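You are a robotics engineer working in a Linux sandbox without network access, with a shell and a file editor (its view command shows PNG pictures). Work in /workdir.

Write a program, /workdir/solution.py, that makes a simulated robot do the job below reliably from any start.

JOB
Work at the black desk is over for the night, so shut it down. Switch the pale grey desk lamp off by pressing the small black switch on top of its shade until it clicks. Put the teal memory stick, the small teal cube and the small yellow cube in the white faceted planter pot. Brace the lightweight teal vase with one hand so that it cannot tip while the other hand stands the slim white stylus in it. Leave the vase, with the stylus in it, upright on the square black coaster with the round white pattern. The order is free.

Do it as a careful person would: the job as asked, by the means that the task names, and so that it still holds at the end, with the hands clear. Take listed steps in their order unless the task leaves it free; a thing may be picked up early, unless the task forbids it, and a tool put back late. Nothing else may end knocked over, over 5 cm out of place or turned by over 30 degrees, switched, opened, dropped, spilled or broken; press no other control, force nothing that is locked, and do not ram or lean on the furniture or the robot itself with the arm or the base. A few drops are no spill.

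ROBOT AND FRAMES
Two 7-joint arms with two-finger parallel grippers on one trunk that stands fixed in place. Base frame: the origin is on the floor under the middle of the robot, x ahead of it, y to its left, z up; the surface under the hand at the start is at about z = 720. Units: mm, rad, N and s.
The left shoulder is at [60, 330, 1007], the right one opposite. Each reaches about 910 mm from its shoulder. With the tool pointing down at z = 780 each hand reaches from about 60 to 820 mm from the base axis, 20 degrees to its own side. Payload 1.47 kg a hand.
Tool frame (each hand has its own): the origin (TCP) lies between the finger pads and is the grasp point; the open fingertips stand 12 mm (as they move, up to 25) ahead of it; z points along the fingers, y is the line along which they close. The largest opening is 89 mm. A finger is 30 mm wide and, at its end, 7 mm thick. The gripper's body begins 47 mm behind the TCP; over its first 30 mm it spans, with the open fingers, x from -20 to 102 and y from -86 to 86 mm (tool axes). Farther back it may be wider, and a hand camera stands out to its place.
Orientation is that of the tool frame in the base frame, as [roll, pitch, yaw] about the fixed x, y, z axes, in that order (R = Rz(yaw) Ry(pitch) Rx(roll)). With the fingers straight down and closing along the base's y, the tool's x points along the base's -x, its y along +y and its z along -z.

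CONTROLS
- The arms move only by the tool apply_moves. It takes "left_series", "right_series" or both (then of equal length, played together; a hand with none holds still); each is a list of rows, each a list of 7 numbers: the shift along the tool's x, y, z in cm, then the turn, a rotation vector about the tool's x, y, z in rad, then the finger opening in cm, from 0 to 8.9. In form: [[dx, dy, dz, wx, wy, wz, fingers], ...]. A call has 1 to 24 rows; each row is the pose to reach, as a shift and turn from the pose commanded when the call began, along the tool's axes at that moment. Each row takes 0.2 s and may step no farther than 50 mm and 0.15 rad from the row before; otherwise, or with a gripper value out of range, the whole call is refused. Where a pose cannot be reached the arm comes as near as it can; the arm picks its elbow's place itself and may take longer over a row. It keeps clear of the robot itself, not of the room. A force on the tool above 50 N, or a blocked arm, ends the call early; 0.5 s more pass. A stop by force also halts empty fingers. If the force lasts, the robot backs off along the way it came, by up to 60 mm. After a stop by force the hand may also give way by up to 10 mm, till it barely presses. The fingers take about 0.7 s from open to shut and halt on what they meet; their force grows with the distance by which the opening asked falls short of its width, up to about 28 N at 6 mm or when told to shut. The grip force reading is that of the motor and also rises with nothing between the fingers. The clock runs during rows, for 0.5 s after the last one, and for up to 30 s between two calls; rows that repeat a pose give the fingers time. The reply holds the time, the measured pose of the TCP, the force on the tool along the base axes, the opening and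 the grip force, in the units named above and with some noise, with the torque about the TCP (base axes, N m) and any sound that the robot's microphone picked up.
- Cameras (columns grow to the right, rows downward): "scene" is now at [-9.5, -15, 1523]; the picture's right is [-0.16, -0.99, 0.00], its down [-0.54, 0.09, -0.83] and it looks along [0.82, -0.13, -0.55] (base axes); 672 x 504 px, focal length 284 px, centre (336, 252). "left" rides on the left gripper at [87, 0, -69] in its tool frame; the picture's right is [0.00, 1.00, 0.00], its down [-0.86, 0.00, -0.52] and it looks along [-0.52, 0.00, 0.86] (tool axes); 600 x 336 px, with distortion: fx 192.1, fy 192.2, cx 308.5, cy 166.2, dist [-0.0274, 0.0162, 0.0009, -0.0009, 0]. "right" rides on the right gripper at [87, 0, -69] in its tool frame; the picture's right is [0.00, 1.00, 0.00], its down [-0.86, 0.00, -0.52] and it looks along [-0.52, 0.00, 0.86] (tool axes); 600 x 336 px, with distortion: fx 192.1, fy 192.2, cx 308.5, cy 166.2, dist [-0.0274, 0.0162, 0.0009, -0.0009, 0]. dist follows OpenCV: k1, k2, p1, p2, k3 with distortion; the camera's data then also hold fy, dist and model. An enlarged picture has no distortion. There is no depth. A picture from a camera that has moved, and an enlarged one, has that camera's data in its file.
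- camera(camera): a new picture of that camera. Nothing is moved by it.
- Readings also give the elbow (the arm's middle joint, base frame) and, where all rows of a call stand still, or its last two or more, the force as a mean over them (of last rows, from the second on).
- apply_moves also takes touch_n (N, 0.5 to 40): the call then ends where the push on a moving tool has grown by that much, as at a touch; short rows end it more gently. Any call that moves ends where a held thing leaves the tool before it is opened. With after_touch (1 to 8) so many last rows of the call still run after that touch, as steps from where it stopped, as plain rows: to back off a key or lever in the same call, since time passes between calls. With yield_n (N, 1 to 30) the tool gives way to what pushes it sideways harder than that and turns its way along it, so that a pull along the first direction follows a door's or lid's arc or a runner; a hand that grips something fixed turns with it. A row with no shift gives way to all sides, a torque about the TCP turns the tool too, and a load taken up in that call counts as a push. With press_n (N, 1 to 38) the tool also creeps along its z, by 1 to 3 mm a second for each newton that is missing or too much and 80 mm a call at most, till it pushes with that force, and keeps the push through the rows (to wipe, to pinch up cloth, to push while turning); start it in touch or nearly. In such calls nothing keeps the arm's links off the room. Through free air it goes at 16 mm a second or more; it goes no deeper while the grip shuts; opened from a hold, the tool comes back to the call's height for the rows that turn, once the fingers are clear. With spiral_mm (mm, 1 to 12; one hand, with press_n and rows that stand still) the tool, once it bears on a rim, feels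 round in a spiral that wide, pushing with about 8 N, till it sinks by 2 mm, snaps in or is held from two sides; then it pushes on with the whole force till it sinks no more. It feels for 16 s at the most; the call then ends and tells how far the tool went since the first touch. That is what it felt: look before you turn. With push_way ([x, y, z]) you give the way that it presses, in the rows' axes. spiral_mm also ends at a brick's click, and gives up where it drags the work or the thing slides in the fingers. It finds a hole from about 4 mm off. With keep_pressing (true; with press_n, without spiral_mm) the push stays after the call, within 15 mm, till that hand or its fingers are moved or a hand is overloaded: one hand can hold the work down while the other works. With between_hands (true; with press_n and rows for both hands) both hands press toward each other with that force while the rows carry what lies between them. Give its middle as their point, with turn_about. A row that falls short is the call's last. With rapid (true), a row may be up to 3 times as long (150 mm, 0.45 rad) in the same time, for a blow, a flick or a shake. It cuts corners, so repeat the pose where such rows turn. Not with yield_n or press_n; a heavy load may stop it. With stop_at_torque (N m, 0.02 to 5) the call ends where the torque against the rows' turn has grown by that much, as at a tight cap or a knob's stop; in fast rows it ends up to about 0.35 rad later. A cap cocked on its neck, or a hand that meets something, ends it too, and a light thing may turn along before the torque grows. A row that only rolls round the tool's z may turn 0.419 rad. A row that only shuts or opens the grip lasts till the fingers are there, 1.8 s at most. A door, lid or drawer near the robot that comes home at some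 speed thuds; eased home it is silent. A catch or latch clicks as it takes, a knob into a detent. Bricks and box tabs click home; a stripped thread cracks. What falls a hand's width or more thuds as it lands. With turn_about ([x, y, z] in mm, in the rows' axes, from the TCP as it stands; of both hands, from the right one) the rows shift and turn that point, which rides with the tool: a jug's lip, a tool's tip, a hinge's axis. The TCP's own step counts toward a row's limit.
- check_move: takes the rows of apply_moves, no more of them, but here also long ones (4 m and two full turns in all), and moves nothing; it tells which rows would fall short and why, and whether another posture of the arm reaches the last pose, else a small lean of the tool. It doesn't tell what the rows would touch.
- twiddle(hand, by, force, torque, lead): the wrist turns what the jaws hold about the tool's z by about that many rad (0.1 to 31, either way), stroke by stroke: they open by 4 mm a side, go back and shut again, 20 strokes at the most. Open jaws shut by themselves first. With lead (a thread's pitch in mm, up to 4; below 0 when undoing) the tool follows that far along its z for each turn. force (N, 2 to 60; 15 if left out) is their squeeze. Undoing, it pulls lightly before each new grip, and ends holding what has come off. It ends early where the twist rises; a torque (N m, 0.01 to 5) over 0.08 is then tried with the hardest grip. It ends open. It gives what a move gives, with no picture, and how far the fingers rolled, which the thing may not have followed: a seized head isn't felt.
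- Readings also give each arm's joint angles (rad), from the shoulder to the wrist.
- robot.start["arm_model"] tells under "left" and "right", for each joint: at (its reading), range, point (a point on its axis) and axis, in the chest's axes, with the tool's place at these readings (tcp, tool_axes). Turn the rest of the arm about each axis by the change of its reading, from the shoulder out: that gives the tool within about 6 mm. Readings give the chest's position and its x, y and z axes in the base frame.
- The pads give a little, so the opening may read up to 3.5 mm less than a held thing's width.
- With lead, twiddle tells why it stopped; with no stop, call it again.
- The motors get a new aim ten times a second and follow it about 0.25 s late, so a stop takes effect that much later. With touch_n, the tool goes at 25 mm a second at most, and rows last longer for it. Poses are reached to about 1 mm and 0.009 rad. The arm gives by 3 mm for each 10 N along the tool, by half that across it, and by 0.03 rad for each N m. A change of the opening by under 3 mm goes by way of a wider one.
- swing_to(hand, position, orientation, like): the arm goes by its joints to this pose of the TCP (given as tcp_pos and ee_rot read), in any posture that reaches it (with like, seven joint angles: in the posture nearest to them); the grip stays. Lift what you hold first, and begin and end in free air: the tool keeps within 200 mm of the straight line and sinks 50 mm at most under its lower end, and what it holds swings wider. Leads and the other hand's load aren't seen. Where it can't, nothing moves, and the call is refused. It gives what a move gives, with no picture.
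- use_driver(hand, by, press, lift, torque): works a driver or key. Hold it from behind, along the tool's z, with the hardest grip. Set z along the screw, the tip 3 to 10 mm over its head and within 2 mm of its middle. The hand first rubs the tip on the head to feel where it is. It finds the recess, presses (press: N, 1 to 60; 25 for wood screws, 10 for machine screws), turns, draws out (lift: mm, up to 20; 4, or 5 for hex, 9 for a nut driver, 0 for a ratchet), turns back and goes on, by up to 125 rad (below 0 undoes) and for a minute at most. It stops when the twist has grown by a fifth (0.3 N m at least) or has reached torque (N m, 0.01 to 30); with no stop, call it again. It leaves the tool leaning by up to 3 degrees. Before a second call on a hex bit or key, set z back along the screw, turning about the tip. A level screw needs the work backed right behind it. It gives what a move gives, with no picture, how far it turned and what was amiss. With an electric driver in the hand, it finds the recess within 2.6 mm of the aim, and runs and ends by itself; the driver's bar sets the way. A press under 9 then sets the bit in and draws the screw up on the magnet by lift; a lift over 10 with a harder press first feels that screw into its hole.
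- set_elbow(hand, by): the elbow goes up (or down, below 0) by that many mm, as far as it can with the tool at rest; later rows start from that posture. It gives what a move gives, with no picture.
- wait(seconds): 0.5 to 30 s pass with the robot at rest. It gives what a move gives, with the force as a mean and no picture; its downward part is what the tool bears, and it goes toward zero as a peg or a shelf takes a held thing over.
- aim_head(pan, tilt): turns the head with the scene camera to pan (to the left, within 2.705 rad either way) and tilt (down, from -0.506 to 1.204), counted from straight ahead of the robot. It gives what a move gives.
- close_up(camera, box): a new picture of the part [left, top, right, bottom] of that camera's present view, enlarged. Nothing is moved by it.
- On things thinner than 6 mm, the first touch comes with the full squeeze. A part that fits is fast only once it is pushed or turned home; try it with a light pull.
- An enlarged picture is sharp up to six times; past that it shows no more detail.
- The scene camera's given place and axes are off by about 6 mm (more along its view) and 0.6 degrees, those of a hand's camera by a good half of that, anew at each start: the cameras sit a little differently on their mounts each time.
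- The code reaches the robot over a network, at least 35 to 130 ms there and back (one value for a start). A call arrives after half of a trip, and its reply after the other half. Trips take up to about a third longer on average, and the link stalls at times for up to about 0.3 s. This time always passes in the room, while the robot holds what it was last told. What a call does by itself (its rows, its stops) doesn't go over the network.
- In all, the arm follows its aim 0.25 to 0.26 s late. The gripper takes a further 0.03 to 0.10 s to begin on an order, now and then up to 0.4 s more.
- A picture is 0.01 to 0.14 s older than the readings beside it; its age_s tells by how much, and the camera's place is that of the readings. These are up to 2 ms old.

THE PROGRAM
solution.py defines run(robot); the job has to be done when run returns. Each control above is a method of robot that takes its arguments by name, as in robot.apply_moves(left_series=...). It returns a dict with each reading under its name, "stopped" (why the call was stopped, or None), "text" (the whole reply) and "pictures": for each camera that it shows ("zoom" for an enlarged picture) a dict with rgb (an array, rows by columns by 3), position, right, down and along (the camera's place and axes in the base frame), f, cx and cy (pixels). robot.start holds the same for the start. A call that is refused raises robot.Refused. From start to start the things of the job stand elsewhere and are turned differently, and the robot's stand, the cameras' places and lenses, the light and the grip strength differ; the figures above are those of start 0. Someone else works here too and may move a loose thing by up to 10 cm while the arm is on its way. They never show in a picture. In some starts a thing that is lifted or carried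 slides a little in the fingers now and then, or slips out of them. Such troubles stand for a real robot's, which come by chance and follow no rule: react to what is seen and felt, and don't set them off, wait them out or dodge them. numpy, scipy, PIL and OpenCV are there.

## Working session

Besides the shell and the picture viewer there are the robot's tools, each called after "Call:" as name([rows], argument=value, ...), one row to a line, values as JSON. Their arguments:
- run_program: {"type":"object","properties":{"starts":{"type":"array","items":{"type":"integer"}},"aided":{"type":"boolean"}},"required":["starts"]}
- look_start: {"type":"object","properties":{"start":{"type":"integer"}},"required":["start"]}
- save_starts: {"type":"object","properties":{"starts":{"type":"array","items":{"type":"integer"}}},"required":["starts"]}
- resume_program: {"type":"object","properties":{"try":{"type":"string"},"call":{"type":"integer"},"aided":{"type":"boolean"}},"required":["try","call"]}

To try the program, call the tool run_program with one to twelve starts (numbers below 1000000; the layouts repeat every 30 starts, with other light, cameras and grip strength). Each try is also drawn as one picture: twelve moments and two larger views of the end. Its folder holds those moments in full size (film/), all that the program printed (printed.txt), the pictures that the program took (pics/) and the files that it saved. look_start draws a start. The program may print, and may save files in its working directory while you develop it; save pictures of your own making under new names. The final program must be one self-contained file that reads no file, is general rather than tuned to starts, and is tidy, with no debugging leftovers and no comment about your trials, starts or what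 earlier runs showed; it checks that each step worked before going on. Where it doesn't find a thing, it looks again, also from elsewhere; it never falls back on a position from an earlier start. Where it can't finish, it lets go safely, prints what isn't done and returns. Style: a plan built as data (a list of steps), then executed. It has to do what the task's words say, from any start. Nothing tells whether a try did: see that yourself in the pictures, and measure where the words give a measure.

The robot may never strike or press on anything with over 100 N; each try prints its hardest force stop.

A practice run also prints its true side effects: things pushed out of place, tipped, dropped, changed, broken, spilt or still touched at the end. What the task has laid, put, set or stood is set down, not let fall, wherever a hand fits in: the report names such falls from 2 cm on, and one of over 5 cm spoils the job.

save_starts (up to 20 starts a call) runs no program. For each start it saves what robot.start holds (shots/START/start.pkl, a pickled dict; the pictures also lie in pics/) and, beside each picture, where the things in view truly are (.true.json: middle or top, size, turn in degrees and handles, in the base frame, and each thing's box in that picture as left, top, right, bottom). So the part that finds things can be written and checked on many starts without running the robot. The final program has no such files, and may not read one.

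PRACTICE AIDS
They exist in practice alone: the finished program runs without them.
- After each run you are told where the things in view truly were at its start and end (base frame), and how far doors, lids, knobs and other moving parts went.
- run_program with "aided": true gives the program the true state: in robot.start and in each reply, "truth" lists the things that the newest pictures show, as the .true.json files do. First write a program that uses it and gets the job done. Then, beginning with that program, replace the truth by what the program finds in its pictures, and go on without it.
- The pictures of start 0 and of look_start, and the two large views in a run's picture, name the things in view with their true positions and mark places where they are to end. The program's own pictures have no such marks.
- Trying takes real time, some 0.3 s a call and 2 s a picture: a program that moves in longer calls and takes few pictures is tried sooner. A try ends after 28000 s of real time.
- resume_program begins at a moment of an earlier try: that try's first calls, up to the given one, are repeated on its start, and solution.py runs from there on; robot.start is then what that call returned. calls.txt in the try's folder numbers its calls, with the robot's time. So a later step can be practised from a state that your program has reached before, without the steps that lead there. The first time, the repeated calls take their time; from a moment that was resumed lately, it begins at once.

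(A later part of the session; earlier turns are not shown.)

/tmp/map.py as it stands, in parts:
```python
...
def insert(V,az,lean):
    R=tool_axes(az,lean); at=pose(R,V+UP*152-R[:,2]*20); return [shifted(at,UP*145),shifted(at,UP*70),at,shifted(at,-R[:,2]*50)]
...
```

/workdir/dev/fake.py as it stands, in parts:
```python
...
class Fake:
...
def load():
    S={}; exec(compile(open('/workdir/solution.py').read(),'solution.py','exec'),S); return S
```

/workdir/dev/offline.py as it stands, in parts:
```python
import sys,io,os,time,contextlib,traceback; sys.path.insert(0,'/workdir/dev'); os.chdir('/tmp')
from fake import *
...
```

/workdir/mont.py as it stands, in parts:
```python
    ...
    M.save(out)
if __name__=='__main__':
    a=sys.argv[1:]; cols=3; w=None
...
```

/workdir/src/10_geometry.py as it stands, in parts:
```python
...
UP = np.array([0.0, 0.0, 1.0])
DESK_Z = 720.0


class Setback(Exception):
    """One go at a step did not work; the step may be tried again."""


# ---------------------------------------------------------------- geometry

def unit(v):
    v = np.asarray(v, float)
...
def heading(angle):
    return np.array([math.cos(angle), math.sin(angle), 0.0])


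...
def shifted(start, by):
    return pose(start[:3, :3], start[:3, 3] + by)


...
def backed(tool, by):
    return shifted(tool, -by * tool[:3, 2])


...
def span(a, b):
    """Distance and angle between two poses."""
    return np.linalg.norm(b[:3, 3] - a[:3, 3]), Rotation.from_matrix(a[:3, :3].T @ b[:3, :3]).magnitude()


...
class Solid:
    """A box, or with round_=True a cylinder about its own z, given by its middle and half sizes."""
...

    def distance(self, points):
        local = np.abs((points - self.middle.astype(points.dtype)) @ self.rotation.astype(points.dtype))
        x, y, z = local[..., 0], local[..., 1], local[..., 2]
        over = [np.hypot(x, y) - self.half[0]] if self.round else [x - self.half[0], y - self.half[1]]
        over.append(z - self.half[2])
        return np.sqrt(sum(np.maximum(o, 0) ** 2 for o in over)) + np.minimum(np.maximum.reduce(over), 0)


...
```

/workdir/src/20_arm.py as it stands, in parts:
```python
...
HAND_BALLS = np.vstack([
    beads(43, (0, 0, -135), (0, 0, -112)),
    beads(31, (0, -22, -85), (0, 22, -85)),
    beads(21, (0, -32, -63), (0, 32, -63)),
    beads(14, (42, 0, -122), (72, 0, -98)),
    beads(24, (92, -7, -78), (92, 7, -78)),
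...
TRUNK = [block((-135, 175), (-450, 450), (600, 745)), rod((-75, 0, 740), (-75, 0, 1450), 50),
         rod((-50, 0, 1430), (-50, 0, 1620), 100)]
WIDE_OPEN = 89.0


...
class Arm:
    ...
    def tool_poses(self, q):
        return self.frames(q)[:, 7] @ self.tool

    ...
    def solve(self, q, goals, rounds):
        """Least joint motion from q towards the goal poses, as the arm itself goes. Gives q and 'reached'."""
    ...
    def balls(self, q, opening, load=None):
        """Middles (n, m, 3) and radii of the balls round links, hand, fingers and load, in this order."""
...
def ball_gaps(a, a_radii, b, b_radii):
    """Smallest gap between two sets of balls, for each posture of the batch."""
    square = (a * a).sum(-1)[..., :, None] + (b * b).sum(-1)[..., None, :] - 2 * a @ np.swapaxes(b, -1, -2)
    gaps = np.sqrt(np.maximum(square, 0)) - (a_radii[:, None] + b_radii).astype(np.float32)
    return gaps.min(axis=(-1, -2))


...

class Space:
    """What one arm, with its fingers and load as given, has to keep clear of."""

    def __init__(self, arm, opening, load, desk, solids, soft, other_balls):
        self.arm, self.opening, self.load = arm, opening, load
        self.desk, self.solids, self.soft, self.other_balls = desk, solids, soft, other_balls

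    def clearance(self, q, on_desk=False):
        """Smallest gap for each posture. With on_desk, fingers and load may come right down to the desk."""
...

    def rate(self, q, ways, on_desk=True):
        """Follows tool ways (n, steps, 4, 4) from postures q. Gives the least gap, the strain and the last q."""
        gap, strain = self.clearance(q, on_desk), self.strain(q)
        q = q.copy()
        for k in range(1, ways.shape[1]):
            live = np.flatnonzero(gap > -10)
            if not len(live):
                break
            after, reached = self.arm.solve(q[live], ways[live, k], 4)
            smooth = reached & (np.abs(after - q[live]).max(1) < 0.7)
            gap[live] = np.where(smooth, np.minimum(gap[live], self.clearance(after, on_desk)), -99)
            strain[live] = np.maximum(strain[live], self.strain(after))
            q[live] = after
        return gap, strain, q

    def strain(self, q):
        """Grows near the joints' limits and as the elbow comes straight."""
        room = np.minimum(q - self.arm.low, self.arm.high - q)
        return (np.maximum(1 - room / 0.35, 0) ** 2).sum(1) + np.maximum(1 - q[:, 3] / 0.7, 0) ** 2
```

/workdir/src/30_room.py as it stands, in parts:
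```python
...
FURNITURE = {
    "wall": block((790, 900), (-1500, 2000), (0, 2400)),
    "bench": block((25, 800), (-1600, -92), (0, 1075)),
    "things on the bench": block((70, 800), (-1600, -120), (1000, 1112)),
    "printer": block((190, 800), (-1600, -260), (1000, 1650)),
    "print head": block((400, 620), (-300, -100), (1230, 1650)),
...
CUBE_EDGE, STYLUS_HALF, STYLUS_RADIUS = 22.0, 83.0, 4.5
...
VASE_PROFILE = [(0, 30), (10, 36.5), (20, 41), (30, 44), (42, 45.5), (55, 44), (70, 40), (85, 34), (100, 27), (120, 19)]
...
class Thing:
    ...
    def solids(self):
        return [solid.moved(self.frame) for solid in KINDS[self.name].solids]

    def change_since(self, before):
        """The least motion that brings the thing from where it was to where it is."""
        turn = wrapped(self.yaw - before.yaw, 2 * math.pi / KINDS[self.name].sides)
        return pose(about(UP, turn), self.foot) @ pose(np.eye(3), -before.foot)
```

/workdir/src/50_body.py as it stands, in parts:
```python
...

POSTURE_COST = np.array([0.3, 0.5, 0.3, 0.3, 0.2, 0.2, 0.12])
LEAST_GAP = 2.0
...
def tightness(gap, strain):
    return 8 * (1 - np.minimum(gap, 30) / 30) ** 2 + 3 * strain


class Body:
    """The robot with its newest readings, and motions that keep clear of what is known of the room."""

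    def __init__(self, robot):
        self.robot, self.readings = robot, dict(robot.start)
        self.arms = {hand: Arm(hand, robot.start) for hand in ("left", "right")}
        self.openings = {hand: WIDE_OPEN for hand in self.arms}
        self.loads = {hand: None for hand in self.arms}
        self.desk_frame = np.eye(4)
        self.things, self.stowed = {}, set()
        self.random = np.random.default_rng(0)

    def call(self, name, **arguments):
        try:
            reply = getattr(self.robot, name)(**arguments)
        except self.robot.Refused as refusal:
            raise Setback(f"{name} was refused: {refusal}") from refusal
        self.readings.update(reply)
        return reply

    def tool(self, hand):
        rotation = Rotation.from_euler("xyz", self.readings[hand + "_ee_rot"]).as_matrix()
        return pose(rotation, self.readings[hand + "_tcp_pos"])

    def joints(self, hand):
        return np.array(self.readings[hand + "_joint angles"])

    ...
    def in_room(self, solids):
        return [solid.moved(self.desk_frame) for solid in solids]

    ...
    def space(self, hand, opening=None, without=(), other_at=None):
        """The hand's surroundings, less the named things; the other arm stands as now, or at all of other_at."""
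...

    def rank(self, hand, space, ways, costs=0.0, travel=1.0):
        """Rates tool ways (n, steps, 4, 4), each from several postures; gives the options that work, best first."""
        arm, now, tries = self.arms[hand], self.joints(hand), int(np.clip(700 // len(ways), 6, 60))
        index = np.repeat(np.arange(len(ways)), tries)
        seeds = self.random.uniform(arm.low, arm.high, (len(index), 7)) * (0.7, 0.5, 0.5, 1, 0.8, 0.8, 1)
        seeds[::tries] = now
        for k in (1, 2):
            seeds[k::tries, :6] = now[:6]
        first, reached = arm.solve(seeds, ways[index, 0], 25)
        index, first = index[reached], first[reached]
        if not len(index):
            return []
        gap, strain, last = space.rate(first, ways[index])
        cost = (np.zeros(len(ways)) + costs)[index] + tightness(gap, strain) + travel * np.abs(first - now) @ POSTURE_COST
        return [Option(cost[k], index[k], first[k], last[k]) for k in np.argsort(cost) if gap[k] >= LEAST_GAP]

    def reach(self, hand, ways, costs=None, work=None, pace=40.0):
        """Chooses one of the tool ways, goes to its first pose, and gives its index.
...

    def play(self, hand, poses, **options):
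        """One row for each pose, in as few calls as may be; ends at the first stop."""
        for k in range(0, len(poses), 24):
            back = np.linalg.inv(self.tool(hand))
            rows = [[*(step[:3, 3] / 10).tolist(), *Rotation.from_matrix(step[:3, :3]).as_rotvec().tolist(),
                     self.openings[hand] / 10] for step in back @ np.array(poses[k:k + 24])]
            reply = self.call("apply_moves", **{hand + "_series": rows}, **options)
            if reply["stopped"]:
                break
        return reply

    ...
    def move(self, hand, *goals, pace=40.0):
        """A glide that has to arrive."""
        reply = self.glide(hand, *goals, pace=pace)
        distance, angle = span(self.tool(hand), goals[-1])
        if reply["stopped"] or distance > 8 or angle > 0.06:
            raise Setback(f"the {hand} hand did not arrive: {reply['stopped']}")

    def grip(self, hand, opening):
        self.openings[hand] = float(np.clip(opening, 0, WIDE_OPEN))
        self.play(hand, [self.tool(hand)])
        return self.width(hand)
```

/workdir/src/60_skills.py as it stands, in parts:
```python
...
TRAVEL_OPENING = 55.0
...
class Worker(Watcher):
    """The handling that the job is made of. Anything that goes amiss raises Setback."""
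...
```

```bash
cd /workdir && cat > dev/why.py <<'E'
"Runs a layout offline till its first Setback and tells what limited the last rank() calls."
import sys,io,os,contextlib,traceback,collections; sys.path.insert(0,'/workdir/dev'); os.chdir('/tmp')
from fake import *
S=load(); globals().update({k:v for k,v in S.items() if not k.startswith('_')})
def explain(w,sp,q,on_desk=True):
    m,r=sp.arm.balls(q[None],sp.opening,sp.load); m=m[0]
    link=np.concatenate([sp.arm.link_of,np.full(len(HAND_BALLS),7),np.full(len(r)-len(sp.arm.link_of)-len(HAND_BALLS),8)])
    named=[('trunk',s) for s in TRUNK]+list(zip(FURNITURE,w.in_room(FURNITURE.values())))+[(n,s) for n,t in w.things.items() for s in t.solids()]
    out=[]
    for s in sp.solids:
        n=[n for n,t in named if np.allclose(t.middle,s.middle)]; g=s.distance(m)-r; g[link<2]=999; out.append((g.min(),n[0] if n else '?',link[g.argmin()]))
    g=sp.desk.distance(m)-r; g[link<2]=999; g[(link==8)&(g>-4)]=99; out.append((g.min(),'desk',link[g.argmin()]))
    l=np.minimum(link,7)
    for near,far in ((l<=2,l>=5),((l==3)|(l==4),l==7)): out.append((ball_gaps(m[None][:,near],r[near],m[None][:,far],r[far])[0],'self',-1))
    out.append((ball_gaps(m[None][:,l>1],r[l>1],*sp.other_balls)[0],'other',-1))
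    g,n,k=min(out); return round(float(g)),n,int(k)
def go(s):
    f=Fake(s,S); calls=[]; rank=Body.rank
    def r2(self,hand,space,ways,*a,**k):
        o=rank(self,hand,space,ways,*a,**k); calls.append((self,hand,space,ways,o)); return o
    Body.rank=r2; rec=getattr(Worker,'recover',None)
    def stop(self,*a): raise KeyError('stop')
    Worker.recover=stop; out=io.StringIO()
    try:
        with contextlib.redirect_stdout(out): S['run'](f)
        print(s,'ok')
    except Exception as e: print(s,repr(e),[l for l in out.getvalue().split('\n') if l and l[0] not in ' ='][2:])
    Body.rank=rank; Worker.recover=rec
    return calls
def tell(c,top=6):
    w,hand,sp,ways,o=c; arm=sp.arm
    print(' ',hand,'ways',ways.shape,'options',len(o),'now',w.joints(hand).round(1),w.tool(hand)[:3,3].round(),'gap now',explain(w,w.space(hand),w.joints(hand),False))
    for x in o[:top]: print('    opt',round(x.cost,1),x.index,x.first.round(1),x.last.round(1),ways[x.index,0,:3,3].round(),'free',explain(w,w.space(hand),x.first,False))
    if o: return
    idx=np.repeat(np.arange(len(ways)),30); q,ok=arm.solve(np.random.uniform(arm.low,arm.high,(len(idx),7))*.7,ways[idx,0],30); idx,q=idx[ok],q[ok]; Q=[q]; good=np.ones(len(q),bool)
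    for k in range(1,ways.shape[1]): a,ok=arm.solve(Q[-1],ways[idx,k],6); good&=ok; Q.append(a)
    G=np.array([sp.clearance(q,True) for q in Q]); g=np.where(good,G.min(0),-999); seen=set()
    for j in np.argsort(-g):
        if idx[j] in seen: continue
        seen.add(idx[j]); k=G[:,j].argmin(); T=ways[idx[j],k]
        print('    way',idx[j],'step',k,explain(w,sp,Q[k][j]),T[:3,3].round(),'z',T[:3,2].round(2),Q[k][j].round(1),good[j])
        if len(seen)>=top: break
if __name__=='__main__':
    n=1
    for a in sys.argv[1:]:
        if a[0]=='-': n=int(a[1:]); continue
        for c in go(int(a))[-n:]: tell(c)
E
export OMP_NUM_THREADS=1; (python3 -W ignore dev/why.py 1 6 13 17 29 18 > /tmp/a.txt 2>&1 &  python3 -W ignore dev/why.py 20 23 26 -2 4 25 > /tmp/b.txt 2>&1; wait); cat /tmp/a.txt /tmp/b.txt | cut -c1-200
```

```text
1 Setback('the left arm finds no free way') []
  left ways (14, 2, 4, 4) options 13 now [ 1.1 -0.7 -0.5  1.7 -0.4  2.  -2.6] [ 327.  330. 1229.] gap now (98, 'self', -1)
    opt 6.2 10 [ 0.4  1.6  1.3  2.1 -2.9  2.1  1.9] [ 0.4  1.6  1.3  1.9 -2.9  1.9  1.9] [ 283. -244.  828.] free (44, 'vase', 8)
    opt 9.6 4 [ 0.4  1.   0.5  2.2 -0.6 -1.1 -0.4] [ 0.5  1.1  0.5  1.9 -0.6 -1.  -0.4] [ 342. -195.  828.] free (25, 'desk', 5)
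    opt 9.6 4 [ 0.4  1.   0.5  2.2 -0.6 -1.1 -0.4] [ 0.5  1.1  0.5  1.9 -0.6 -1.  -0.4] [ 342. -195.  828.] free (25, 'desk', 5)
    opt 9.6 6 [-3.  -1.8 -1.8  2.3 -0.2 -1.4 -1.6] [-2.9 -1.8 -1.8  2.  -0.1 -1.2 -1.5] [ 317. -204.  828.] free (20, 'mouse', 4)
    opt 9.7 4 [ 0.2  1.1  0.7  2.2 -0.6 -1.  -0.5] [ 0.4  1.2  0.7  2.  -0.5 -0.9 -0.5] [ 342. -195.  828.] free (23, 'desk', 5)
    opt 9.7 4 [ 0.1  1.1  0.8  2.3 -0.6 -1.  -0.6] [ 0.3  1.3  0.8  2.  -0.5 -0.9 -0.6] [ 342. -195.  828.] free (22, 'desk', 5)
6 Setback('the right arm has no room for it') []
  right ways (6, 4, 4, 4) options 0 now [ 1.4  0.6 -0.2  1.8 -0.6  1.5  2.6] [337.  12. 817.] gap now (32, 'vase', 8)
    way 1 step 0 (-13, 'bench', 7) [ 342. -284.  820.] z [ 0. -0. -1.] [-0.  -0.4  0.2  2.9  0.1  0.6  1.6] True
    way 4 step 2 (-13, 'vase', 7) [ 334. -162.  745.] z [-0.  0. -1.] [ 1.5  0.1 -0.9  2.8  0.3  0.3 -1.3] True
    way 5 step 2 (-23, 'vase', 7) [ 333. -154.  749.] z [ 0.02 -0.34 -0.94] [-1.3 -0.3  2.1  2.6  0.   0.6 -0.9] True
    way 3 step 2 (-24, 'vase', 7) [ 333. -157.  748.] z [ 0.01 -0.21 -0.98] [ 2.4 -0.5 -1.8  2.6 -1.   0.8 -0.2] True
    way 0 step 0 (-48, 'bench', 7) [ 344. -305.  821.] z [-0.01  0.21 -0.98] [-1.6 -2.   1.3  2.7  1.6  2.3  0.4] True
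    way 2 step 0 (-67, 'bench', 7) [ 345. -318.  819.] z [-0.02  0.34 -0.94] [-0.9 -0.4  0.7  2.8  0.8  0.9  0.7] True
13 Setback('the right arm has no room for it') []
  right ways (90, 3, 4, 4) options 0 now [ 0.5 -0.1  0.5  2.7  0.1  0.5 -1.1] [249. -50. 790.] gap now (57, 'trunk', 8)
    way 88 step 1 (-4, 'laptop', 6) [663.   4. 831.] z [ 0.2  -0.07 -0.98] [ 0.2  0.9  0.6  1.3 -0.8  1.1 -1.9] True
    way 1 step 0 (-7, 'speaker', 8) [704.   0. 846.] z [ 0.1   0.   -0.99] [ 0.2  1.1  0.6  0.9 -0.6  1.2 -2.4] True
    way 11 step 0 (-7, 'laptop lid', 6) [697.  18. 846.] z [ 0.08  0.07 -0.99] [ 0.4  1.   0.2  0.9 -0.2  1.2  3. ] True
    way 57 step 2 (-9, 'modem', 7) [675.   0. 770.] z [ 0.08  0.07 -0.99] [-2.7 -1.  -3.   1.2 -0.1  0.9 -0.2] True
    way 86 step 0 (-9, 'speaker', 8) [702. -10. 846.] z [ 0.1  -0.04 -0.99] [-2.7 -1.  -3.   0.9 -0.2  1.2 -2.2] True
    way 16 step 2 (-9, 'speaker', 6) [675.   0. 770.] z [ 0.05  0.09 -0.99] [ 0.6  1.  -0.2  1.2  0.3  0.9  2.4] True
17 Setback('the right arm has no room for it') []
  right ways (10, 4, 4, 4) options 0 now [ 1.   0.3 -0.2  2.   0.1  0.8  2.4] [443.  25. 846.] gap now (39, 'planter', 8)
    way 3 step 2 (-11, 'planter', 8) [430. -78. 749.] z [ 0.34  0.06 -0.94] [ 1.1  0.5 -0.5  2.  -2.9 -0.3  0.3] True
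    way 9 step 2 (-11, 'planter', 8) [430. -78. 749.] z [ 0.34  0.06 -0.94] [ 0.7  0.5  0.1  2.1  2.3 -0.4 -1.7] True
    way 7 step 2 (-14, 'planter', 8) [435. -77. 748.] z [ 0.17  0.03 -0.98] [-1.4 -0.7  2.1  2.4  1.1  0.5 -0.3] True
    way 1 step 2 (-14, 'planter', 8) [435. -77. 748.] z [ 0.17  0.03 -0.98] [-1.9 -0.8  2.2  1.9 -2.2 -0.7 -0.3] True
    way 5 step 2 (-17, 'planter', 8) [439. -76. 745.] z [ 0.  0. -1.] [ 2.9 -0.6 -2.3  2.3 -0.7  0.6  0.9] True
    way 0 step 2 (-17, 'planter', 8) [439. -76. 745.] z [-0. -0. -1.] [-1.5 -0.7  2.1  2.2  0.9  0.7  2.9] True
29 Setback('the right arm finds no free way') []
  right ways (9, 1, 4, 4) options 258 now [-0.9 -0.1 -0.3  1.4 -0.   1.9  1.9] [ 186. -710. 1229.] gap now (-36, 'printer', 8)
    opt 0.8 6 [-0.8 -0.2  0.5  1.5 -0.8  0.8  0.9] [-0.8 -0.2  0.5  1.5 -0.8  0.8  0.9] [ 567. -543. 1454.] free (74, 'lamp cap', 8)
    opt 0.8 6 [-0.4 -0.2  0.2  1.5 -0.9  0.9  0.9] [-0.4 -0.2  0.2  1.5 -0.9  0.9  0.9] [ 567. -543. 1454.] free (74, 'lamp cap', 8)
    opt 0.8 6 [-0.3 -0.2  0.1  1.5 -0.9  0.9  0.9] [-0.3 -0.2  0.1  1.5 -0.9  0.9  0.9] [ 567. -543. 1454.] free (74, 'lamp cap', 8)
    opt 0.8 3 [-0.8 -0.1  0.7  1.3 -1.   1.1  1. ] [-0.8 -0.1  0.7  1.3 -1.   1.1  1. ] [ 580. -534. 1454.] free (73, 'lamp cap', 8)
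    opt 0.8 3 [-0.7 -0.1  0.6  1.3 -1.   1.1  1.1] [-0.7 -0.1  0.6  1.3 -1.   1.1  1.1] [ 580. -534. 1454.] free (73, 'lamp cap', 8)
    opt 0.8 3 [-0.7 -0.1  0.6  1.3 -1.   1.1  1.1] [-0.7 -0.1  0.6  1.3 -1.   1.1  1.1] [ 580. -534. 1454.] free (73, 'lamp cap', 8)
18 Setback('the right arm finds no free way') []
  right ways (68, 13, 4, 4) options 12 now [ 0.   0.5  0.3  2.1  1.2  1.4 -2.6] [386.  -8. 876.] gap now (32, 'laptop', 8)
    opt 8.9 11 [ 1.1  0.8  0.4  1.6 -1.1  1.9  2.7] [ 0.7  0.5  0.3  2.1 -1.4  1.4  2.6] [302.  89. 829.] free (11, 'other', -1)
    opt 9.2 8 [ 1.3  1.1  0.1  1.1 -0.8  2.   2.5] [ 0.8  0.2 -0.2  2.7 -2.3  1.   2.9] [321. 104. 829.] free (30, 'other', -1)
    opt 9.4 22 [ 0.9  1.   0.9  1.6 -1.4  2.1  2.7] [-0.3  0.3  1.   2.7 -2.4  1.1  2.7] [302.  89. 829.] free (11, 'other', -1)
    opt 9.8 3 [ 1.   1.2  0.6  1.1 -1.2  2.2  2.7] [ 0.1  0.4  0.7  2.5 -1.9  1.4  2.7] [321. 104. 829.] free (31, 'other', -1)
    opt 9.9 3 [ 1.4  1.1 -0.1  1.1 -0.7  1.9  2.5] [ 1.2  0.3 -0.3  2.4 -1.7  1.   2.7] [321. 104. 829.] free (27, 'other', -1)
    opt 10.4 52 [ 0.8  0.8  0.9  2.4 -1.8  2.   2.8] [ 0.4  0.8  0.7  2.  -1.7  1.9  2.7] [283.  45. 814.] free (23, 'trunk', 6)
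20 Setback('the right arm finds no free way') []
  right ways (1, 4, 4, 4) options 3 now [ 0.9  0.1  0.1  2.6  2.6 -0.4  1.6] [ 249. -151.  783.] gap now (44, 'planter', 8)
    opt 4.1 0 [ 0.5  0.7 -0.   1.4 -0.8  2.3  2.4] [ 0.5  0.9 -0.   1.4 -0.7  2.1  2.6] [ 488. -290. 1017.] free (27, 'vase', 8)
    opt 4.5 0 [ 0.6  0.7 -0.2  1.4 -0.7  2.2  2.4] [ 0.6  0.9 -0.2  1.4 -0.6  2.   2.6] [ 488. -290. 1017.] free (27, 'vase', 8)
    opt 4.5 0 [ 0.7  0.7 -0.3  1.4 -0.7  2.2  2.4] [ 0.7  0.9 -0.3  1.4 -0.5  2.   2.5] [ 488. -290. 1017.] free (27, 'vase', 8)
23 Setback('the right arm finds no free way') []
  right ways (80, 13, 4, 4) options 47 now [ 0.4  0.7 -0.3  2.   1.   2.  -2.9] [331. -84. 862.] gap now (41, 'vase', 8)
    opt 2.8 2 [ 1.5  0.9 -0.3  1.4 -0.3  1.9  2.7] [ 1.3  0.5 -0.7  2.3 -1.4  0.9  2.6] [273.  23. 829.] free (38, 'vase', 8)
    opt 2.9 2 [ 1.4  0.9 -0.2  1.4 -0.4  2.   2.7] [ 1.2  0.5 -0.6  2.3 -1.4  1.   2.7] [273.  23. 829.] free (38, 'vase', 8)
    opt 3.0 2 [ 1.4  0.9 -0.1  1.4 -0.4  2.   2.7] [ 1.1  0.4 -0.4  2.3 -1.5  1.   2.7] [273.  23. 829.] free (38, 'vase', 8)
    opt 3.0 40 [ 1.6  0.7 -0.2  1.7 -0.5  1.7  2.7] [ 1.2  0.5 -0.6  2.3 -1.4  1.   2.7] [251.  14. 829.] free (34, 'other', -1)
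    opt 3.2 42 [ 1.5  0.9 -0.3  1.4 -0.3  1.9  2.7] [ 1.4  0.5 -0.7  2.3 -1.4  0.9  2.6] [273.  23. 829.] free (38, 'vase', 8)
    opt 4.0 47 [ 1.5  1.2 -0.3  1.2 -0.3  2.1  2.6] [ 1.4  0.7 -0.7  2.2 -1.4  1.   2.8] [272.  26. 814.] free (35, 'vase', 8)
26 Setback('the right arm finds no free way') []
  right ways (80, 13, 4, 4) options 86 now [ 0.7  0.5 -0.8  2.   0.6  0.8  2. ] [ 601. -326.  846.] gap now (-13, 'duster', 8)
    opt 1.8 0 [ 1.6  0.6 -1.   2.2 -0.5  1.1  2.3] [ 1.8  0.7 -0.8  1.9 -0.2  1.5  2.5] [ 449. -239.  843.] free (31, 'laptop', 6)
    opt 2.0 10 [ 1.6  0.6 -1.   2.2 -0.5  1.1  2.3] [ 2.3  0.3 -0.9  2.4 -0.7  1.2  2.5] [ 449. -239.  843.] free (31, 'laptop', 6)
    opt 2.0 10 [ 1.6  0.6 -1.   2.2 -0.5  1.1  2.3] [ 2.4  0.3 -1.   2.4 -0.7  1.2  2.5] [ 449. -239.  843.] free (31, 'laptop', 6)
    opt 2.1 40 [ 1.6  0.6 -1.   2.2 -0.5  1.1  2.3] [ 1.8  0.7 -0.8  1.9 -0.2  1.5  2.5] [ 449. -239.  843.] free (31, 'laptop', 6)
    opt 2.2 50 [ 1.5  0.5 -0.9  2.2 -0.6  1.1  2.4] [ 2.1  0.2 -0.7  2.4 -0.7  1.2  2.6] [ 449. -239.  843.] free (31, 'laptop', 6)
    opt 2.2 11 [ 1.7  0.5 -0.9  2.5 -0.9  1.   2.6] [ 1.5  1.  -0.6  1.4 -0.1  2.   2.6] [ 426. -241.  829.] free (38, 'vase', 8)
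4 Setback('the right arm has no room to carry the vase') []
  right ways (36, 3, 4, 4) options 53 now [ 0.8  0.5 -0.7  2.2  1.3  1.8 -2.8] [366. -63. 876.] gap now (38, 'bench', 5)
    opt 0.0 14 [ 1.5  0.6 -0.   1.9 -0.9  1.6  2.6] [ 1.4  0.7 -0.1  2.  -1.   1.4  2.7] [282.  34. 829.] free (38, 'vase', 8)
    opt 0.2 30 [ 0.2  0.4 -0.   2.3  1.1  1.4 -2.7] [ 0.3  0.5  0.1  2.3  1.3  1.3 -2.8] [369. -69. 829.] free (38, 'vase', 8)
    opt 0.3 16 [ 1.4  0.4  0.2  2.3 -1.2  1.4  2.7] [ 1.3  0.5  0.1  2.3 -1.3  1.3  2.8] [271.  13. 829.] free (38, 'vase', 8)
    opt 0.4 33 [ 0.4  0.8 -0.2  1.7  1.   1.9 -2.8] [ 0.5  0.8 -0.2  1.9  1.1  1.8 -2.8] [390. -56. 814.] free (35, 'vase', 8)
    opt 0.4 13 [ 1.2  1.1  0.3  1.3 -0.9  2.2  2.7] [ 1.1  1.   0.3  1.6 -1.   2.   2.8] [299.  53. 814.] free (28, 'other', -1)
    opt 0.5 14 [ 1.   0.7  0.6  1.9 -1.1  1.8  2.8] [ 0.9  0.7  0.5  2.  -1.2  1.7  2.8] [282.  34. 829.] free (38, 'vase', 8)
  right ways (36, 3, 4, 4) options 0 now [ 0.8  0.5 -0.7  2.2  1.3  1.8 -2.8] [366. -63. 876.] gap now (38, 'bench', 5)
    way 24 step 1 (1, 'speaker', 8) [671.   1. 809.] z [ 0.47  0.81 -0.34] [ 0.8  1.5 -1.1  1.4 -0.5 -1.4  1.1] True
    way 18 step 2 (-3, 'planter', 7) [669.   3. 787.] z [ 0.94  0.   -0.34] [ 1.5  1.6 -1.2  1.4  3.  -0.1 -1.5] True
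    way 20 step 2 (-3, 'planter', 7) [669.   2. 787.] z [ 0.88  0.32 -0.34] [-1.9 -1.3  2.2  1.9  0.1 -0.8  1. ] True
    way 22 step 2 (-3, 'planter', 7) [670.   1. 787.] z [ 0.72  0.6  -0.34] [ 0.3  1.   0.1  1.8 -0.4 -0.9 -0. ] True
    way 17 step 0 (-15, 'laptop stand', 8) [604.  28. 818.] z [ 0.93 -0.34 -0.14] [ 1.9  1.8 -1.4  1.8  0.3  0.4  1.6] True
    way 16 step 0 (-16, 'laptop stand', 8) [608.  26. 833.] z [ 0.88 -0.32 -0.34] [ 0.5  0.8  0.4  1.8 -1.8  1.3  2.4] True
25 Setback('the right arm has no room to carry the vase') []
  right ways (36, 3, 4, 4) options 38 now [ 0.9  0.9 -0.5  1.6 -0.1  2.1  2.7] [ 388. -249.  876.] gap now (45, '?', 8)
    opt 0.0 12 [-0.9 -0.4  2.1  2.6 -0.7  1.2  2.7] [-1.1 -0.6  2.2  2.7 -0.8  0.9  2.7] [ 307. -230.  829.] free (38, 'vase', 8)
    opt 0.4 10 [ 2.   0.7 -1.   2.4 -0.3  1.3  2.5] [ 1.9  0.8 -1.   2.5 -0.3  1.   2.5] [ 329. -221.  829.] free (38, 'vase', 8)
    opt 0.4 10 [ 1.9  0.6 -0.9  2.4 -0.4  1.3  2.5] [ 1.8  0.7 -0.9  2.5 -0.4  1.1  2.6] [ 329. -221.  829.] free (38, 'vase', 8)
    opt 0.4 10 [ 2.   0.7 -1.   2.4 -0.3  1.3  2.4] [ 1.9  0.8 -1.   2.5 -0.3  1.   2.5] [ 329. -221.  829.] free (38, 'trunk', 3)
    opt 0.4 10 [ 1.9  0.6 -0.9  2.4 -0.4  1.3  2.5] [ 1.8  0.7 -0.9  2.5 -0.4  1.1  2.6] [ 329. -221.  829.] free (38, 'vase', 8)
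    opt 0.7 10 [ 1.3  0.4 -0.4  2.3 -0.6  1.5  2.8] [ 1.3  0.5 -0.4  2.5 -0.7  1.2  2.8] [ 329. -221.  829.] free (38, 'vase', 8)
  right ways (36, 3, 4, 4) options 0 now [ 0.9  0.9 -0.5  1.6 -0.1  2.1  2.7] [ 388. -249.  876.] gap now (45, '?', 8)
    way 20 step 2 (0, 'planter', 7) [ 584. -208.  787.] z [ 0.88  0.32 -0.34] [-2.7 -0.9  2.8  2.4 -0.2 -1.4  0.3] True
    way 14 step 2 (-2, 'planter', 7) [ 585. -205.  787.] z [ 0.72 -0.6  -0.34] [ 0.6  0.6 -0.   2.1 -1.7  1.1  2.7] True
    way 18 step 2 (-3, 'planter', 7) [ 584. -207.  787.] z [ 0.94  0.   -0.34] [ 0.8  1.  -0.4  2.4  0.4 -1.2  0.4] True
    way 16 step 2 (-3, 'planter', 7) [ 584. -206.  787.] z [ 0.88 -0.32 -0.34] [ 0.1  1.1  0.5  2.1  0.8 -1.5 -0.3] True
    way 22 step 0 (-9, 'bench', 6) [ 534. -251.  833.] z [ 0.72  0.6  -0.34] [-1.7 -1.3  1.8  2.7  2.8  1.8 -2. ] True
    way 13 step 0 (-16, 'laptop', 6) [ 551. -144.  818.] z [ 0.5  -0.86 -0.14] [-1.3 -1.7  1.9  1.8  0.2  1.   1.8] True
```

```bash
cd /workdir && for r in 003 004 005 006 007; do echo "#### $r"; grep -i -B1 -A3 "refus\|swing" runs/${r}_start0/printed.txt | cut -c1-420 | head -40; grep -i swing runs/${r}_start0/calls.txt | cut -c1-300; done
```

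```text
#### 003
/workdir/runs/003_start0 ['.link', 'solution.py', 'printed.txt', 'pics'] ['Refused', 'start']
[{'name': 'memory stick', 'centre': [425.0, -111.0, 724.0], 'size': [53.0, 18.0, 8.0], 'yaw': -102.0, 'tilt': 0, 'foot_top_z': [720.0, 728.0]}, {'name': 'printed planter', 'centre': [654.0, -98.0, 752.0], 'size': [86.0, 84.0, 65.0], 'yaw': 104.0, 'tilt': 0, 'foot_top_z': [720.0, 785.0]}, {'name': 'test cube', 'centre': [302.0, -164.0, 731.0], 'size': [22.0, 22.0, 22.0], 'yaw': -117.0, 'tilt': 0, 'foot_top_z': [720.0,
close_up {'camera': 'scene', 'box': [310, 90, 430, 200]} real 2.1 sim None {'zoom': ((504, 672, 3), 1300.3, 180.2, 742.3)} ['stopped', 'text', '4.58 times; it has an f, cx and cy of its own', 'truth', 'pictures']
4.58 times; it has an f, cx and cy of its own
--
head pan, tilt: [-0.161, 0.585]
swing_to {'hand': 'right', 'position': [400, -150, 1000], 'orientation': [3.14159, 0, -1.57]} real 11.1 sim 11.6 {} ['stopped', 'text', 'time', 'left_tcp_pos', 'left_ee_rot', 'left_ft_force', 'left_ft_torque', 'left_opening', 'left_grip_force', 'left_joint angles', 'left_elbow', 'right_tcp_pos', 'right_ee_rot', 'right_ft_force', 'right_ft_torque', 'right_opening', 'right_grip_force', 'right_joint angles', 'right_elbo
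time: 11.6
left_tcp_pos: [327.1, 330.2, 1229.5]
left_ee_rot: [-3.14, 0.0, 3.142]
14 11.6 s swing_to
#### 004
23
  [1] t=4.6 (10s) swing_to right rows=0 tcp=[380.3, -119.8, 1179.7] F=[0.3, -0.6, 0.1] w=89.2 g=0.0 q=[0.77, 0.23, -0.58, 1.23, 0.55, 2.31, 0.67]  
  [2] camera scene 
  [3] close_up scene 
  [4] t=6.0 (2s) apply_moves right rows=1 tcp=[380.3, -120.1, 1180.0] F=[-0.1, -0.17, 0.0] w=50.1 g=0.1 q=[0.76, 0.23, -0.58, 1.23, 0.55, 2.31, 0.66]  
--
24
  [10] t=11.0 (7s) swing_to left rows=0 tcp=[399.9, 299.8, 1250.5] F=[0.9, 0.1, -0.4] w=88.9 g=0.0 q=[1.85, -0.43, -2.09, 1.68, 1.12, 2.36, -1.83]  
Traceback (most recent call last):
--
  File "solution.py", line 405, in reach
    self.swing(hand, a, b)
    ~~~~~~~~~~^^^^^^^^^^^^
  File "solution.py", line 423, in swing
    raise Setback(f"the {hand} arm did not arrive: {reply['stopped']}")
<run_path>.Setback: the left arm did not arrive: None
1 4.6 s swing_to
10 11.0 s swing_to
#### 005
  [5] t=8.9 (7s) apply_moves left rows=11 tcp=[328.6, 329.4, 1227.3] F=[0.2, 0.5, -0.5] w=88.9 g=0.0 q=[1.21, -0.76, -0.54, 1.73, -0.41, 2.06, -2.54]  
  [6] t=10.3 (3s) swing_to left rows=0 tcp=[328.9, 329.4, 1237.6] F=[-0.2, 0.6, 0.2] w=88.9 g=0.0 q=[1.67, -0.94, -0.57, 1.64, -0.6, 2.26, -2.24]  
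     asked [1.71, -0.96, -0.56, 1.63, -0.61, 2.28, -2.21]
  [7] t=11.6 (3s) swing_to left rows=0 tcp=[328.9, 328.7, 1247.8] F=[0.1, -0.6, 0.0] w=88.9 g=0.1 q=[2.04, -1.08, -0.48, 1.54, -0.74, 2.48, -1.96]  
     asked [2.09, -1.1, -0.46, 1.53, -0.75, 2.52, -1.92]
  [8] t=13.4 (4s) swing_to left rows=0 tcp=[328.5, 329.0, 1257.9] F=[0.1, -0.1, 0.0] w=88.9 g=0.1 q=[1.2, -0.67, -0.54, 1.58, -0.38, 2.12, -2.59]  
     asked [1.21, -0.68, -0.55, 1.59, -0.39, 2.12, -2.58]
     predicted [0.78, -0.2, -0.4, 1.21, -0.09, 2.11, -1.41] [ True] 97.73551940917969
  [9] t=16.3 (6s) apply_moves right rows=11 tcp=[379.4, -250.2, 1299.9] F=[-0.3, -0.5, 0.2] w=89.2 g=0.1 q=[0.76, -0.2, -0.38, 1.21, -0.09, 2.11, -1.41]  
6 10.3 s swing_to
7 11.6 s swing_to
8 13.4 s swing_to
#### 006
#### 007
```

```bash
cd /workdir && python3 - <<'E'
p='src/20_arm.py'; s=open(p).read()
s=s.replace('''    def rate(self, q, ways, on_desk=True):''','''    def excuse(self, q):
        """Trims the margin of whatever the arm already stands too near to at this posture."""
        middles, radii = self.arm.balls(q[None], self.opening, self.load)
        moving = np.count_nonzero(self.arm.link_of <= 1)
        gaps = [(solid.distance(middles[0]) - radii)[moving:].min() for solid in self.solids]
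        self.solids = [solid.grown(min(gap - 3, 0)) for solid, gap in zip(self.solids, gaps)]
        return self

    def rate(self, q, ways, on_desk=True):''')
s=s.replace('''        return (np.maximum(1 - room / 0.35, 0) ** 2).sum(1) + np.maximum(1 - q[:, 3] / 0.7, 0) ** 2''','''        return (np.maximum(1 - room / 0.35, 0) ** 2).sum(1) + np.maximum(1 - q[:, 3] / 0.7, 0) ** 2

    def rank(self, now, ways, costs=0.0):
        """Rates tool ways (n, steps, 4, 4), each from several postures; gives the options that work, best first."""
        ways, tries = np.array(ways), int(np.clip(800 // len(ways), 6, 60))
        index = np.repeat(np.arange(len(ways)), tries)
        seeds = RANDOM.uniform(self.arm.low, self.arm.high, (len(index), 7)) * (0.7, 0.5, 0.5, 1, 0.8, 0.8, 1)
        seeds[::tries] = now
        for k in (1, 2):
            seeds[k::tries, :6] = now[:6]
        first, reached = self.arm.solve(seeds, ways[index, 0], 25)
        index, first = index[reached], first[reached]
        if not len(index):
            return []
        gap, strain, last = self.rate(first, ways[index])
        cost = (np.zeros(len(ways)) + costs)[index] + tightness(gap, strain)
        return [Option(cost[k], index[k], first[k], last[k]) for k in np.argsort(cost) if gap[k] >= LEAST_GAP]''')
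s=s.replace('''class Space:''','''def tightness(gap, strain=0.0):
    return 8 * (1 - np.minimum(gap, 30) / 30) ** 2 + 4 * strain


def effort(a, b):
    """The cost of going from one posture to another."""
    return np.abs(a - b) @ (0.3, 0.5, 0.3, 0.3, 0.2, 0.2, 0.12)


class Space:''')
s=s.replace('''WIDE_OPEN = 89.0
''','''WIDE_OPEN, LEAST_GAP = 89.0, 2.0
Option = namedtuple("Option", "cost index first last")
''')
open(p,'w').write(s)
p='src/10_geometry.py'; s=open(p).read()
s=s.replace('''    def distance(self, points):''','''    def grown(self, by):
        return Solid(self.middle, self.half + by, self.rotation, self.round)

    def distance(self, points):''')
s=s.replace('''DESK_Z = 720.0
''','''DESK_Z = 720.0
RANDOM = np.random.default_rng(0)
''')
open(p,'w').write(s)
E
cat > src/25_route.py <<'E'


# ---------------------------------------------------------------- finding a way

# A leg is a string of tool poses, or a swing of the elbow (no poses); it ends in the given posture.
Leg = namedtuple("Leg", "poses posture")
Route = namedtuple("Route", "cost posture legs index", defaults=[None])
SHARES = np.linspace(0, 1, 21)[:, None]


class Router:
    """Searches for a route through the space `free` to the start of one of the ways, to be followed in `work`."""

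    def __init__(self, free, work, ways, costs, options):
        self.arm, self.free, self.work, self.ways, self.costs = free.arm, free, work, ways, costs
        self.goals = np.array([option.first for option in options])
        self.goal_costs = np.array([option.cost for option in options])
        self.goal_index = np.array([option.index for option in options])

    def search(self, now):
        """Tries the direct route first, then grows a tree of detours. Gives the best route found, or None."""
        stages = [Route(0.0, now, ())]
        ideal, best = self.hopes(stages).min(), self.finish(stages, 60)
        for slack in (2.5, 4.5, 8.0, math.inf, math.inf, math.inf):
            if best and best.cost < ideal + slack:
                break
            stages += self.swivels(stages) + self.branches(stages, 160)
            best = min(filter(None, [best, self.finish(stages, 360)]), key=lambda route: route.cost, default=None)
        return best

    def hopes(self, stages):
        """What each stage (rows) would cost in all if it led straight on to each goal (columns)."""
        postures = np.array([stage.posture for stage in stages])
        so_far = np.array([stage.cost for stage in stages])
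        return 0.6 * so_far[:, None] + effort(postures[:, None], self.goals) + self.goal_costs

    def draw(self, stages, count, spread):
        """Promising pairs of a stage and a goal, drawn by lot."""
        hopes = self.hopes(stages)
        odds = np.exp((hopes.min() - hopes) / spread).ravel()
        chosen, goals = np.divmod(RANDOM.choice(odds.size, count, p=odds / odds.sum()), len(self.goals))
        return [stages[k] for k in chosen], goals

    def sweep(self, begin, end):
        """The tool's poses while the joints go evenly from each posture to its partner."""
        lines = begin[:, None] + SHARES * (end - begin)[:, None]
        return self.arm.tool_poses(lines.reshape(-1, 7)).reshape(len(begin), -1, 4, 4)

    def travel(self, begin, poses):
        """The cost of following each string of poses (infinite if it is not free), the last posture and its room."""
        gap, strain, arrival = self.free.rate(begin, poses, on_desk=False)
        room, places = self.free.clearance(arrival), poses[:, :, :3, 3]
        ends = np.minimum(self.free.clearance(begin), room)
        cost = (effort(arrival, begin) + 3 * np.maximum(1 - gap / np.clip(ends, 5, 40), 0) ** 2 + 0.5 * strain
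                + np.linalg.norm(np.diff(places, axis=1), axis=2).sum(1) / 1500)
        if self.free.load is not None:
            off_desk = self.free.desk.distance(places * (1, 1, 0) + UP * (DESK_Z - 60))
            cost += np.maximum(off_desk + 40, 0).mean(1) / 25 + (places[..., 2].max(1) - places[:, [0, -1], 2].max(1)) / 100
        cost[(gap < np.minimum(ends - 2, 12)) | (gap <= -10)] = np.inf
        return cost, arrival, room

    def finish(self, stages, count):
        """The best of so many last legs: as the joints would go, or straight, or bowed."""
        chosen, goals = self.draw(stages, count, 0.8)
        begin, index = np.array([stage.posture for stage in chosen]), self.goal_index[goals]
        poses = self.sweep(begin, self.goals[goals])
        poses[:, -1] = self.ways[index, 0]
        places = poses[:, :, :3, 3]
        straight = places[:, :1] + SHARES * (places[:, -1:] - places[:, :1])
        bows = np.zeros((count, 1, 3))
        bows[1::3] = UP * RANDOM.uniform(10, 120, (len(bows[1::3]), 1, 1))
        bows[30:] += RANDOM.normal(0, 70, bows[30:].shape) * RANDOM.random((count - 30, 1, 1))
        places[0::3], places[1::3] = straight[0::3], straight[1::3]
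        places += bows * (4 * SHARES * (1 - SHARES)) ** 0.7
        cost, arrival, room = self.travel(begin, poses)
        gap, strain, _ = self.work.rate(arrival, self.ways[index])
        gap = np.minimum(gap, room)
        cost += [stage.cost for stage in chosen] + self.costs[index] + np.where(gap < LEAST_GAP, np.inf, tightness(gap, strain))
        k = cost.argmin()
        legs = chosen[k].legs + (Leg(poses[k, 1:], arrival[k]),)
        return Route(cost[k], arrival[k], legs, index[k]) if np.isfinite(cost[k]) else None

    def branches(self, stages, count):
        """New stages in free air: some of the joints go part of the way to a goal, and all stray a little."""
        chosen, goals = self.draw(stages, count, 1.5)
        begin = np.array([stage.posture for stage in chosen])
        shares = np.clip(RANDOM.uniform(-0.5, 1.5, (count, 3)), 0, 1)[:, [0, 0, 0, 0, 1, 1, 2]]
        end = begin + shares * (self.goals[goals] - begin) + RANDOM.normal(0, 0.3, begin.shape)
        poses = self.sweep(begin, np.clip(end, self.arm.low + 0.2, self.arm.high - 0.2))
        cost, arrival, room = self.travel(begin, poses)
        return [Route(stage.cost + cost[k] + 0.3, arrival[k], stage.legs + (Leg(poses[k, 1:], arrival[k]),))
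                for k, stage in enumerate(chosen) if np.isfinite(cost[k]) and room[k] > 20]

    def swivels(self, stages):
        """New stages that the elbow can swing to, in short swings and well clear of everything."""
        found = []
        for stage in {id(stage): stage for stage in self.draw(stages, 8, 1.0)[0]}.values():
            for side in (-1, 1):
                way, legs = self.arm.swivels(stage.posture, side), stage.legs
                gaps = np.minimum.accumulate(self.free.clearance(way))
                for posture in way[:max(0, np.count_nonzero(gaps >= np.clip(gaps[0] - 1, 12, 25)) - 1)][5::5]:
                    legs += (Leg(None, posture),)
                    found.append(Route(stage.cost + 0.6 + 0.25 * (len(legs) - len(stage.legs)), posture, legs))
        return found
E
python3 - <<'E'
p='/workdir/src/50_body.py'; s=open(p).read()
a=s.index('POSTURE_COST ='); b=s.index('class Body')
s=s[:a]+'''TRAVEL_OPENING = 40.0
OTHER = {"left": "right", "right": "left"}


'''+s[b:]
s=s.replace("        self.random = np.random.default_rng(0)\n","")
a=s.index('    def rank(self'); b=s.index('    def play(self')
s=s[:a]+'''    def reach(self, hand, ways, costs=0.0, work=None):
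        """Chooses one of the tool ways, goes to its first pose, and gives its index.

        The ways are judged in the space `work`, the route there among all that is known."""
        if self.openings[hand] > TRAVEL_OPENING + 10:
            self.grip(hand, TRAVEL_OPENING)
        ways, costs, work = np.array(ways), np.zeros(len(ways)) + costs, work or self.space(hand)
        options = work.rank(self.joints(hand), ways, costs)
        if not options:
            raise NoRoom(f"the {hand} arm has no room for it")
        for _ in range(4):
            now = self.joints(hand)
            route = Router(self.space(hand).excuse(now), work, ways, costs, options).search(now)
            if route is None:
                break
            if all(self.follow(hand, leg) for leg in route.legs[:-1]):
                self.follow(hand, route.legs[-1])
                if work.rate(self.joints(hand)[None], ways[[route.index]])[0][0] > LEAST_GAP - 6:
                    return route.index
        raise NoRoom(f"the {hand} arm finds no free way")

    def follow(self, hand, leg):
        """Goes one leg of a route, and tells whether the arm has come to stand as foreseen."""
        if leg.poses is None:
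            self.call("swing_to", hand=hand, position=list(self.readings[hand + "_tcp_pos"]),
                      orientation=list(self.readings[hand + "_ee_rot"]), like=leg.posture.tolist())
        else:
            self.move(hand, *leg.poses)
        return np.abs(self.joints(hand) - leg.posture).max() < 0.25

'''+s[b:]
open(p,'w').write(s)
p='/workdir/src/10_geometry.py'; s=open(p).read()
s=s.replace('''may be tried again."""
''','''may be tried again."""


class NoRoom(Setback):
    """The arm cannot get to where it is wanted."""
''')
open(p,'w').write(s)
E
```

```text
(no output)
```

```bash
cd /workdir && cat > src/60_skills.py <<'E'


# ---------------------------------------------------------------- handling

# How a small thing is pinched: the width between the fingers, how high their tips stay, how far from the
# thing's middle, how the hand is turned to the thing, and the leans to choose from (degrees, best first).
Pinch = namedtuple("Pinch", "width above aside turn leans")
PINCHES = {
    "teal cube": Pinch(CUBE_EDGE, 10.0, 0.0, 0, (0, -12, 12, -24, 24, -36, 36)),
    "yellow cube": Pinch(CUBE_EDGE, 10.0, 0.0, 0, (0, -12, 12, -24, 24, -36, 36)),
    "memory stick": Pinch(18.0, 0.0, 0.0, 0, (0, -10, 10, -20, 20)),
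    "stylus": Pinch(2 * STYLUS_RADIUS, 0.0, 61.0, 0, (-12, 0, -20, 10)),
}
# Pinches that only serve to bring a thing out of a tight spot.
MAKESHIFT_PINCHES = {
    "memory stick": Pinch(53.0, 0.0, 0.0, 90, (0, -12, 12, -24, 24, -36, 36)),
    "stylus": Pinch(2 * STYLUS_RADIUS, 0.0, 0.0, 0, (0, -15, 15, -30, 30, -45, 45)),
}
PAD_HALF = 15.0
CARRY_GRIP, BRACE_GRIP, CARRY_HEIGHT = 66.0, 92.0, 18.0
FACINGS = np.radians(np.arange(-180, 180, 20))
VASE_SKIN = np.array([r * heading(a) + z * UP for z, r in VASE_PROFILE for a in FACINGS])
Team = namedtuple("Team", "cost foot left way")


def way_to_vase(tool):
    """The open fingers come in where the vase is slim, and then sink round its belly."""
    high = shifted(tool, 22 * UP)
    return [backed(high, 70), high, tool]


def best_of_each(options, now=None):
    """The best option for each way, best first; postures far from `now` count as a little worse."""
    if now is not None:
        options = [option._replace(cost=option.cost + 0.25 * effort(option.first, now)) for option in options]
    best = {}
    for option in sorted(options, key=lambda option: option.cost):
        best.setdefault(option.index, option)
    return list(best.values())


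class Worker(Watcher):
    """The handling that the job is made of. Anything that goes amiss raises Setback."""

    def approach(self, hand, name, plan, opening=None):
        """Goes to the start of the best way to a thing, and looks at the thing again from there.

        plan(thing) gives the ways, their costs and the space to judge them in. Gives the way, fitted to the look."""
        for _ in range(4):
            before = self.things[name]
            ways, costs, work = plan(before)
            planned = np.array(ways[self.reach(hand, ways, costs, work)])
            if opening:
                self.grip(hand, opening)
            way = self.spot(hand, name).change_since(before) @ planned
            distance, angle = span(planned[1], way[1])
            if distance < 18 and angle < 0.25 and plan(self.things[name], way)[2].rate(self.joints(hand)[None], way[None])[0] > -4:
                return way
        raise Setback(f"the {name} is never where it was last seen")
E
echo
```

```text
(no output)
```

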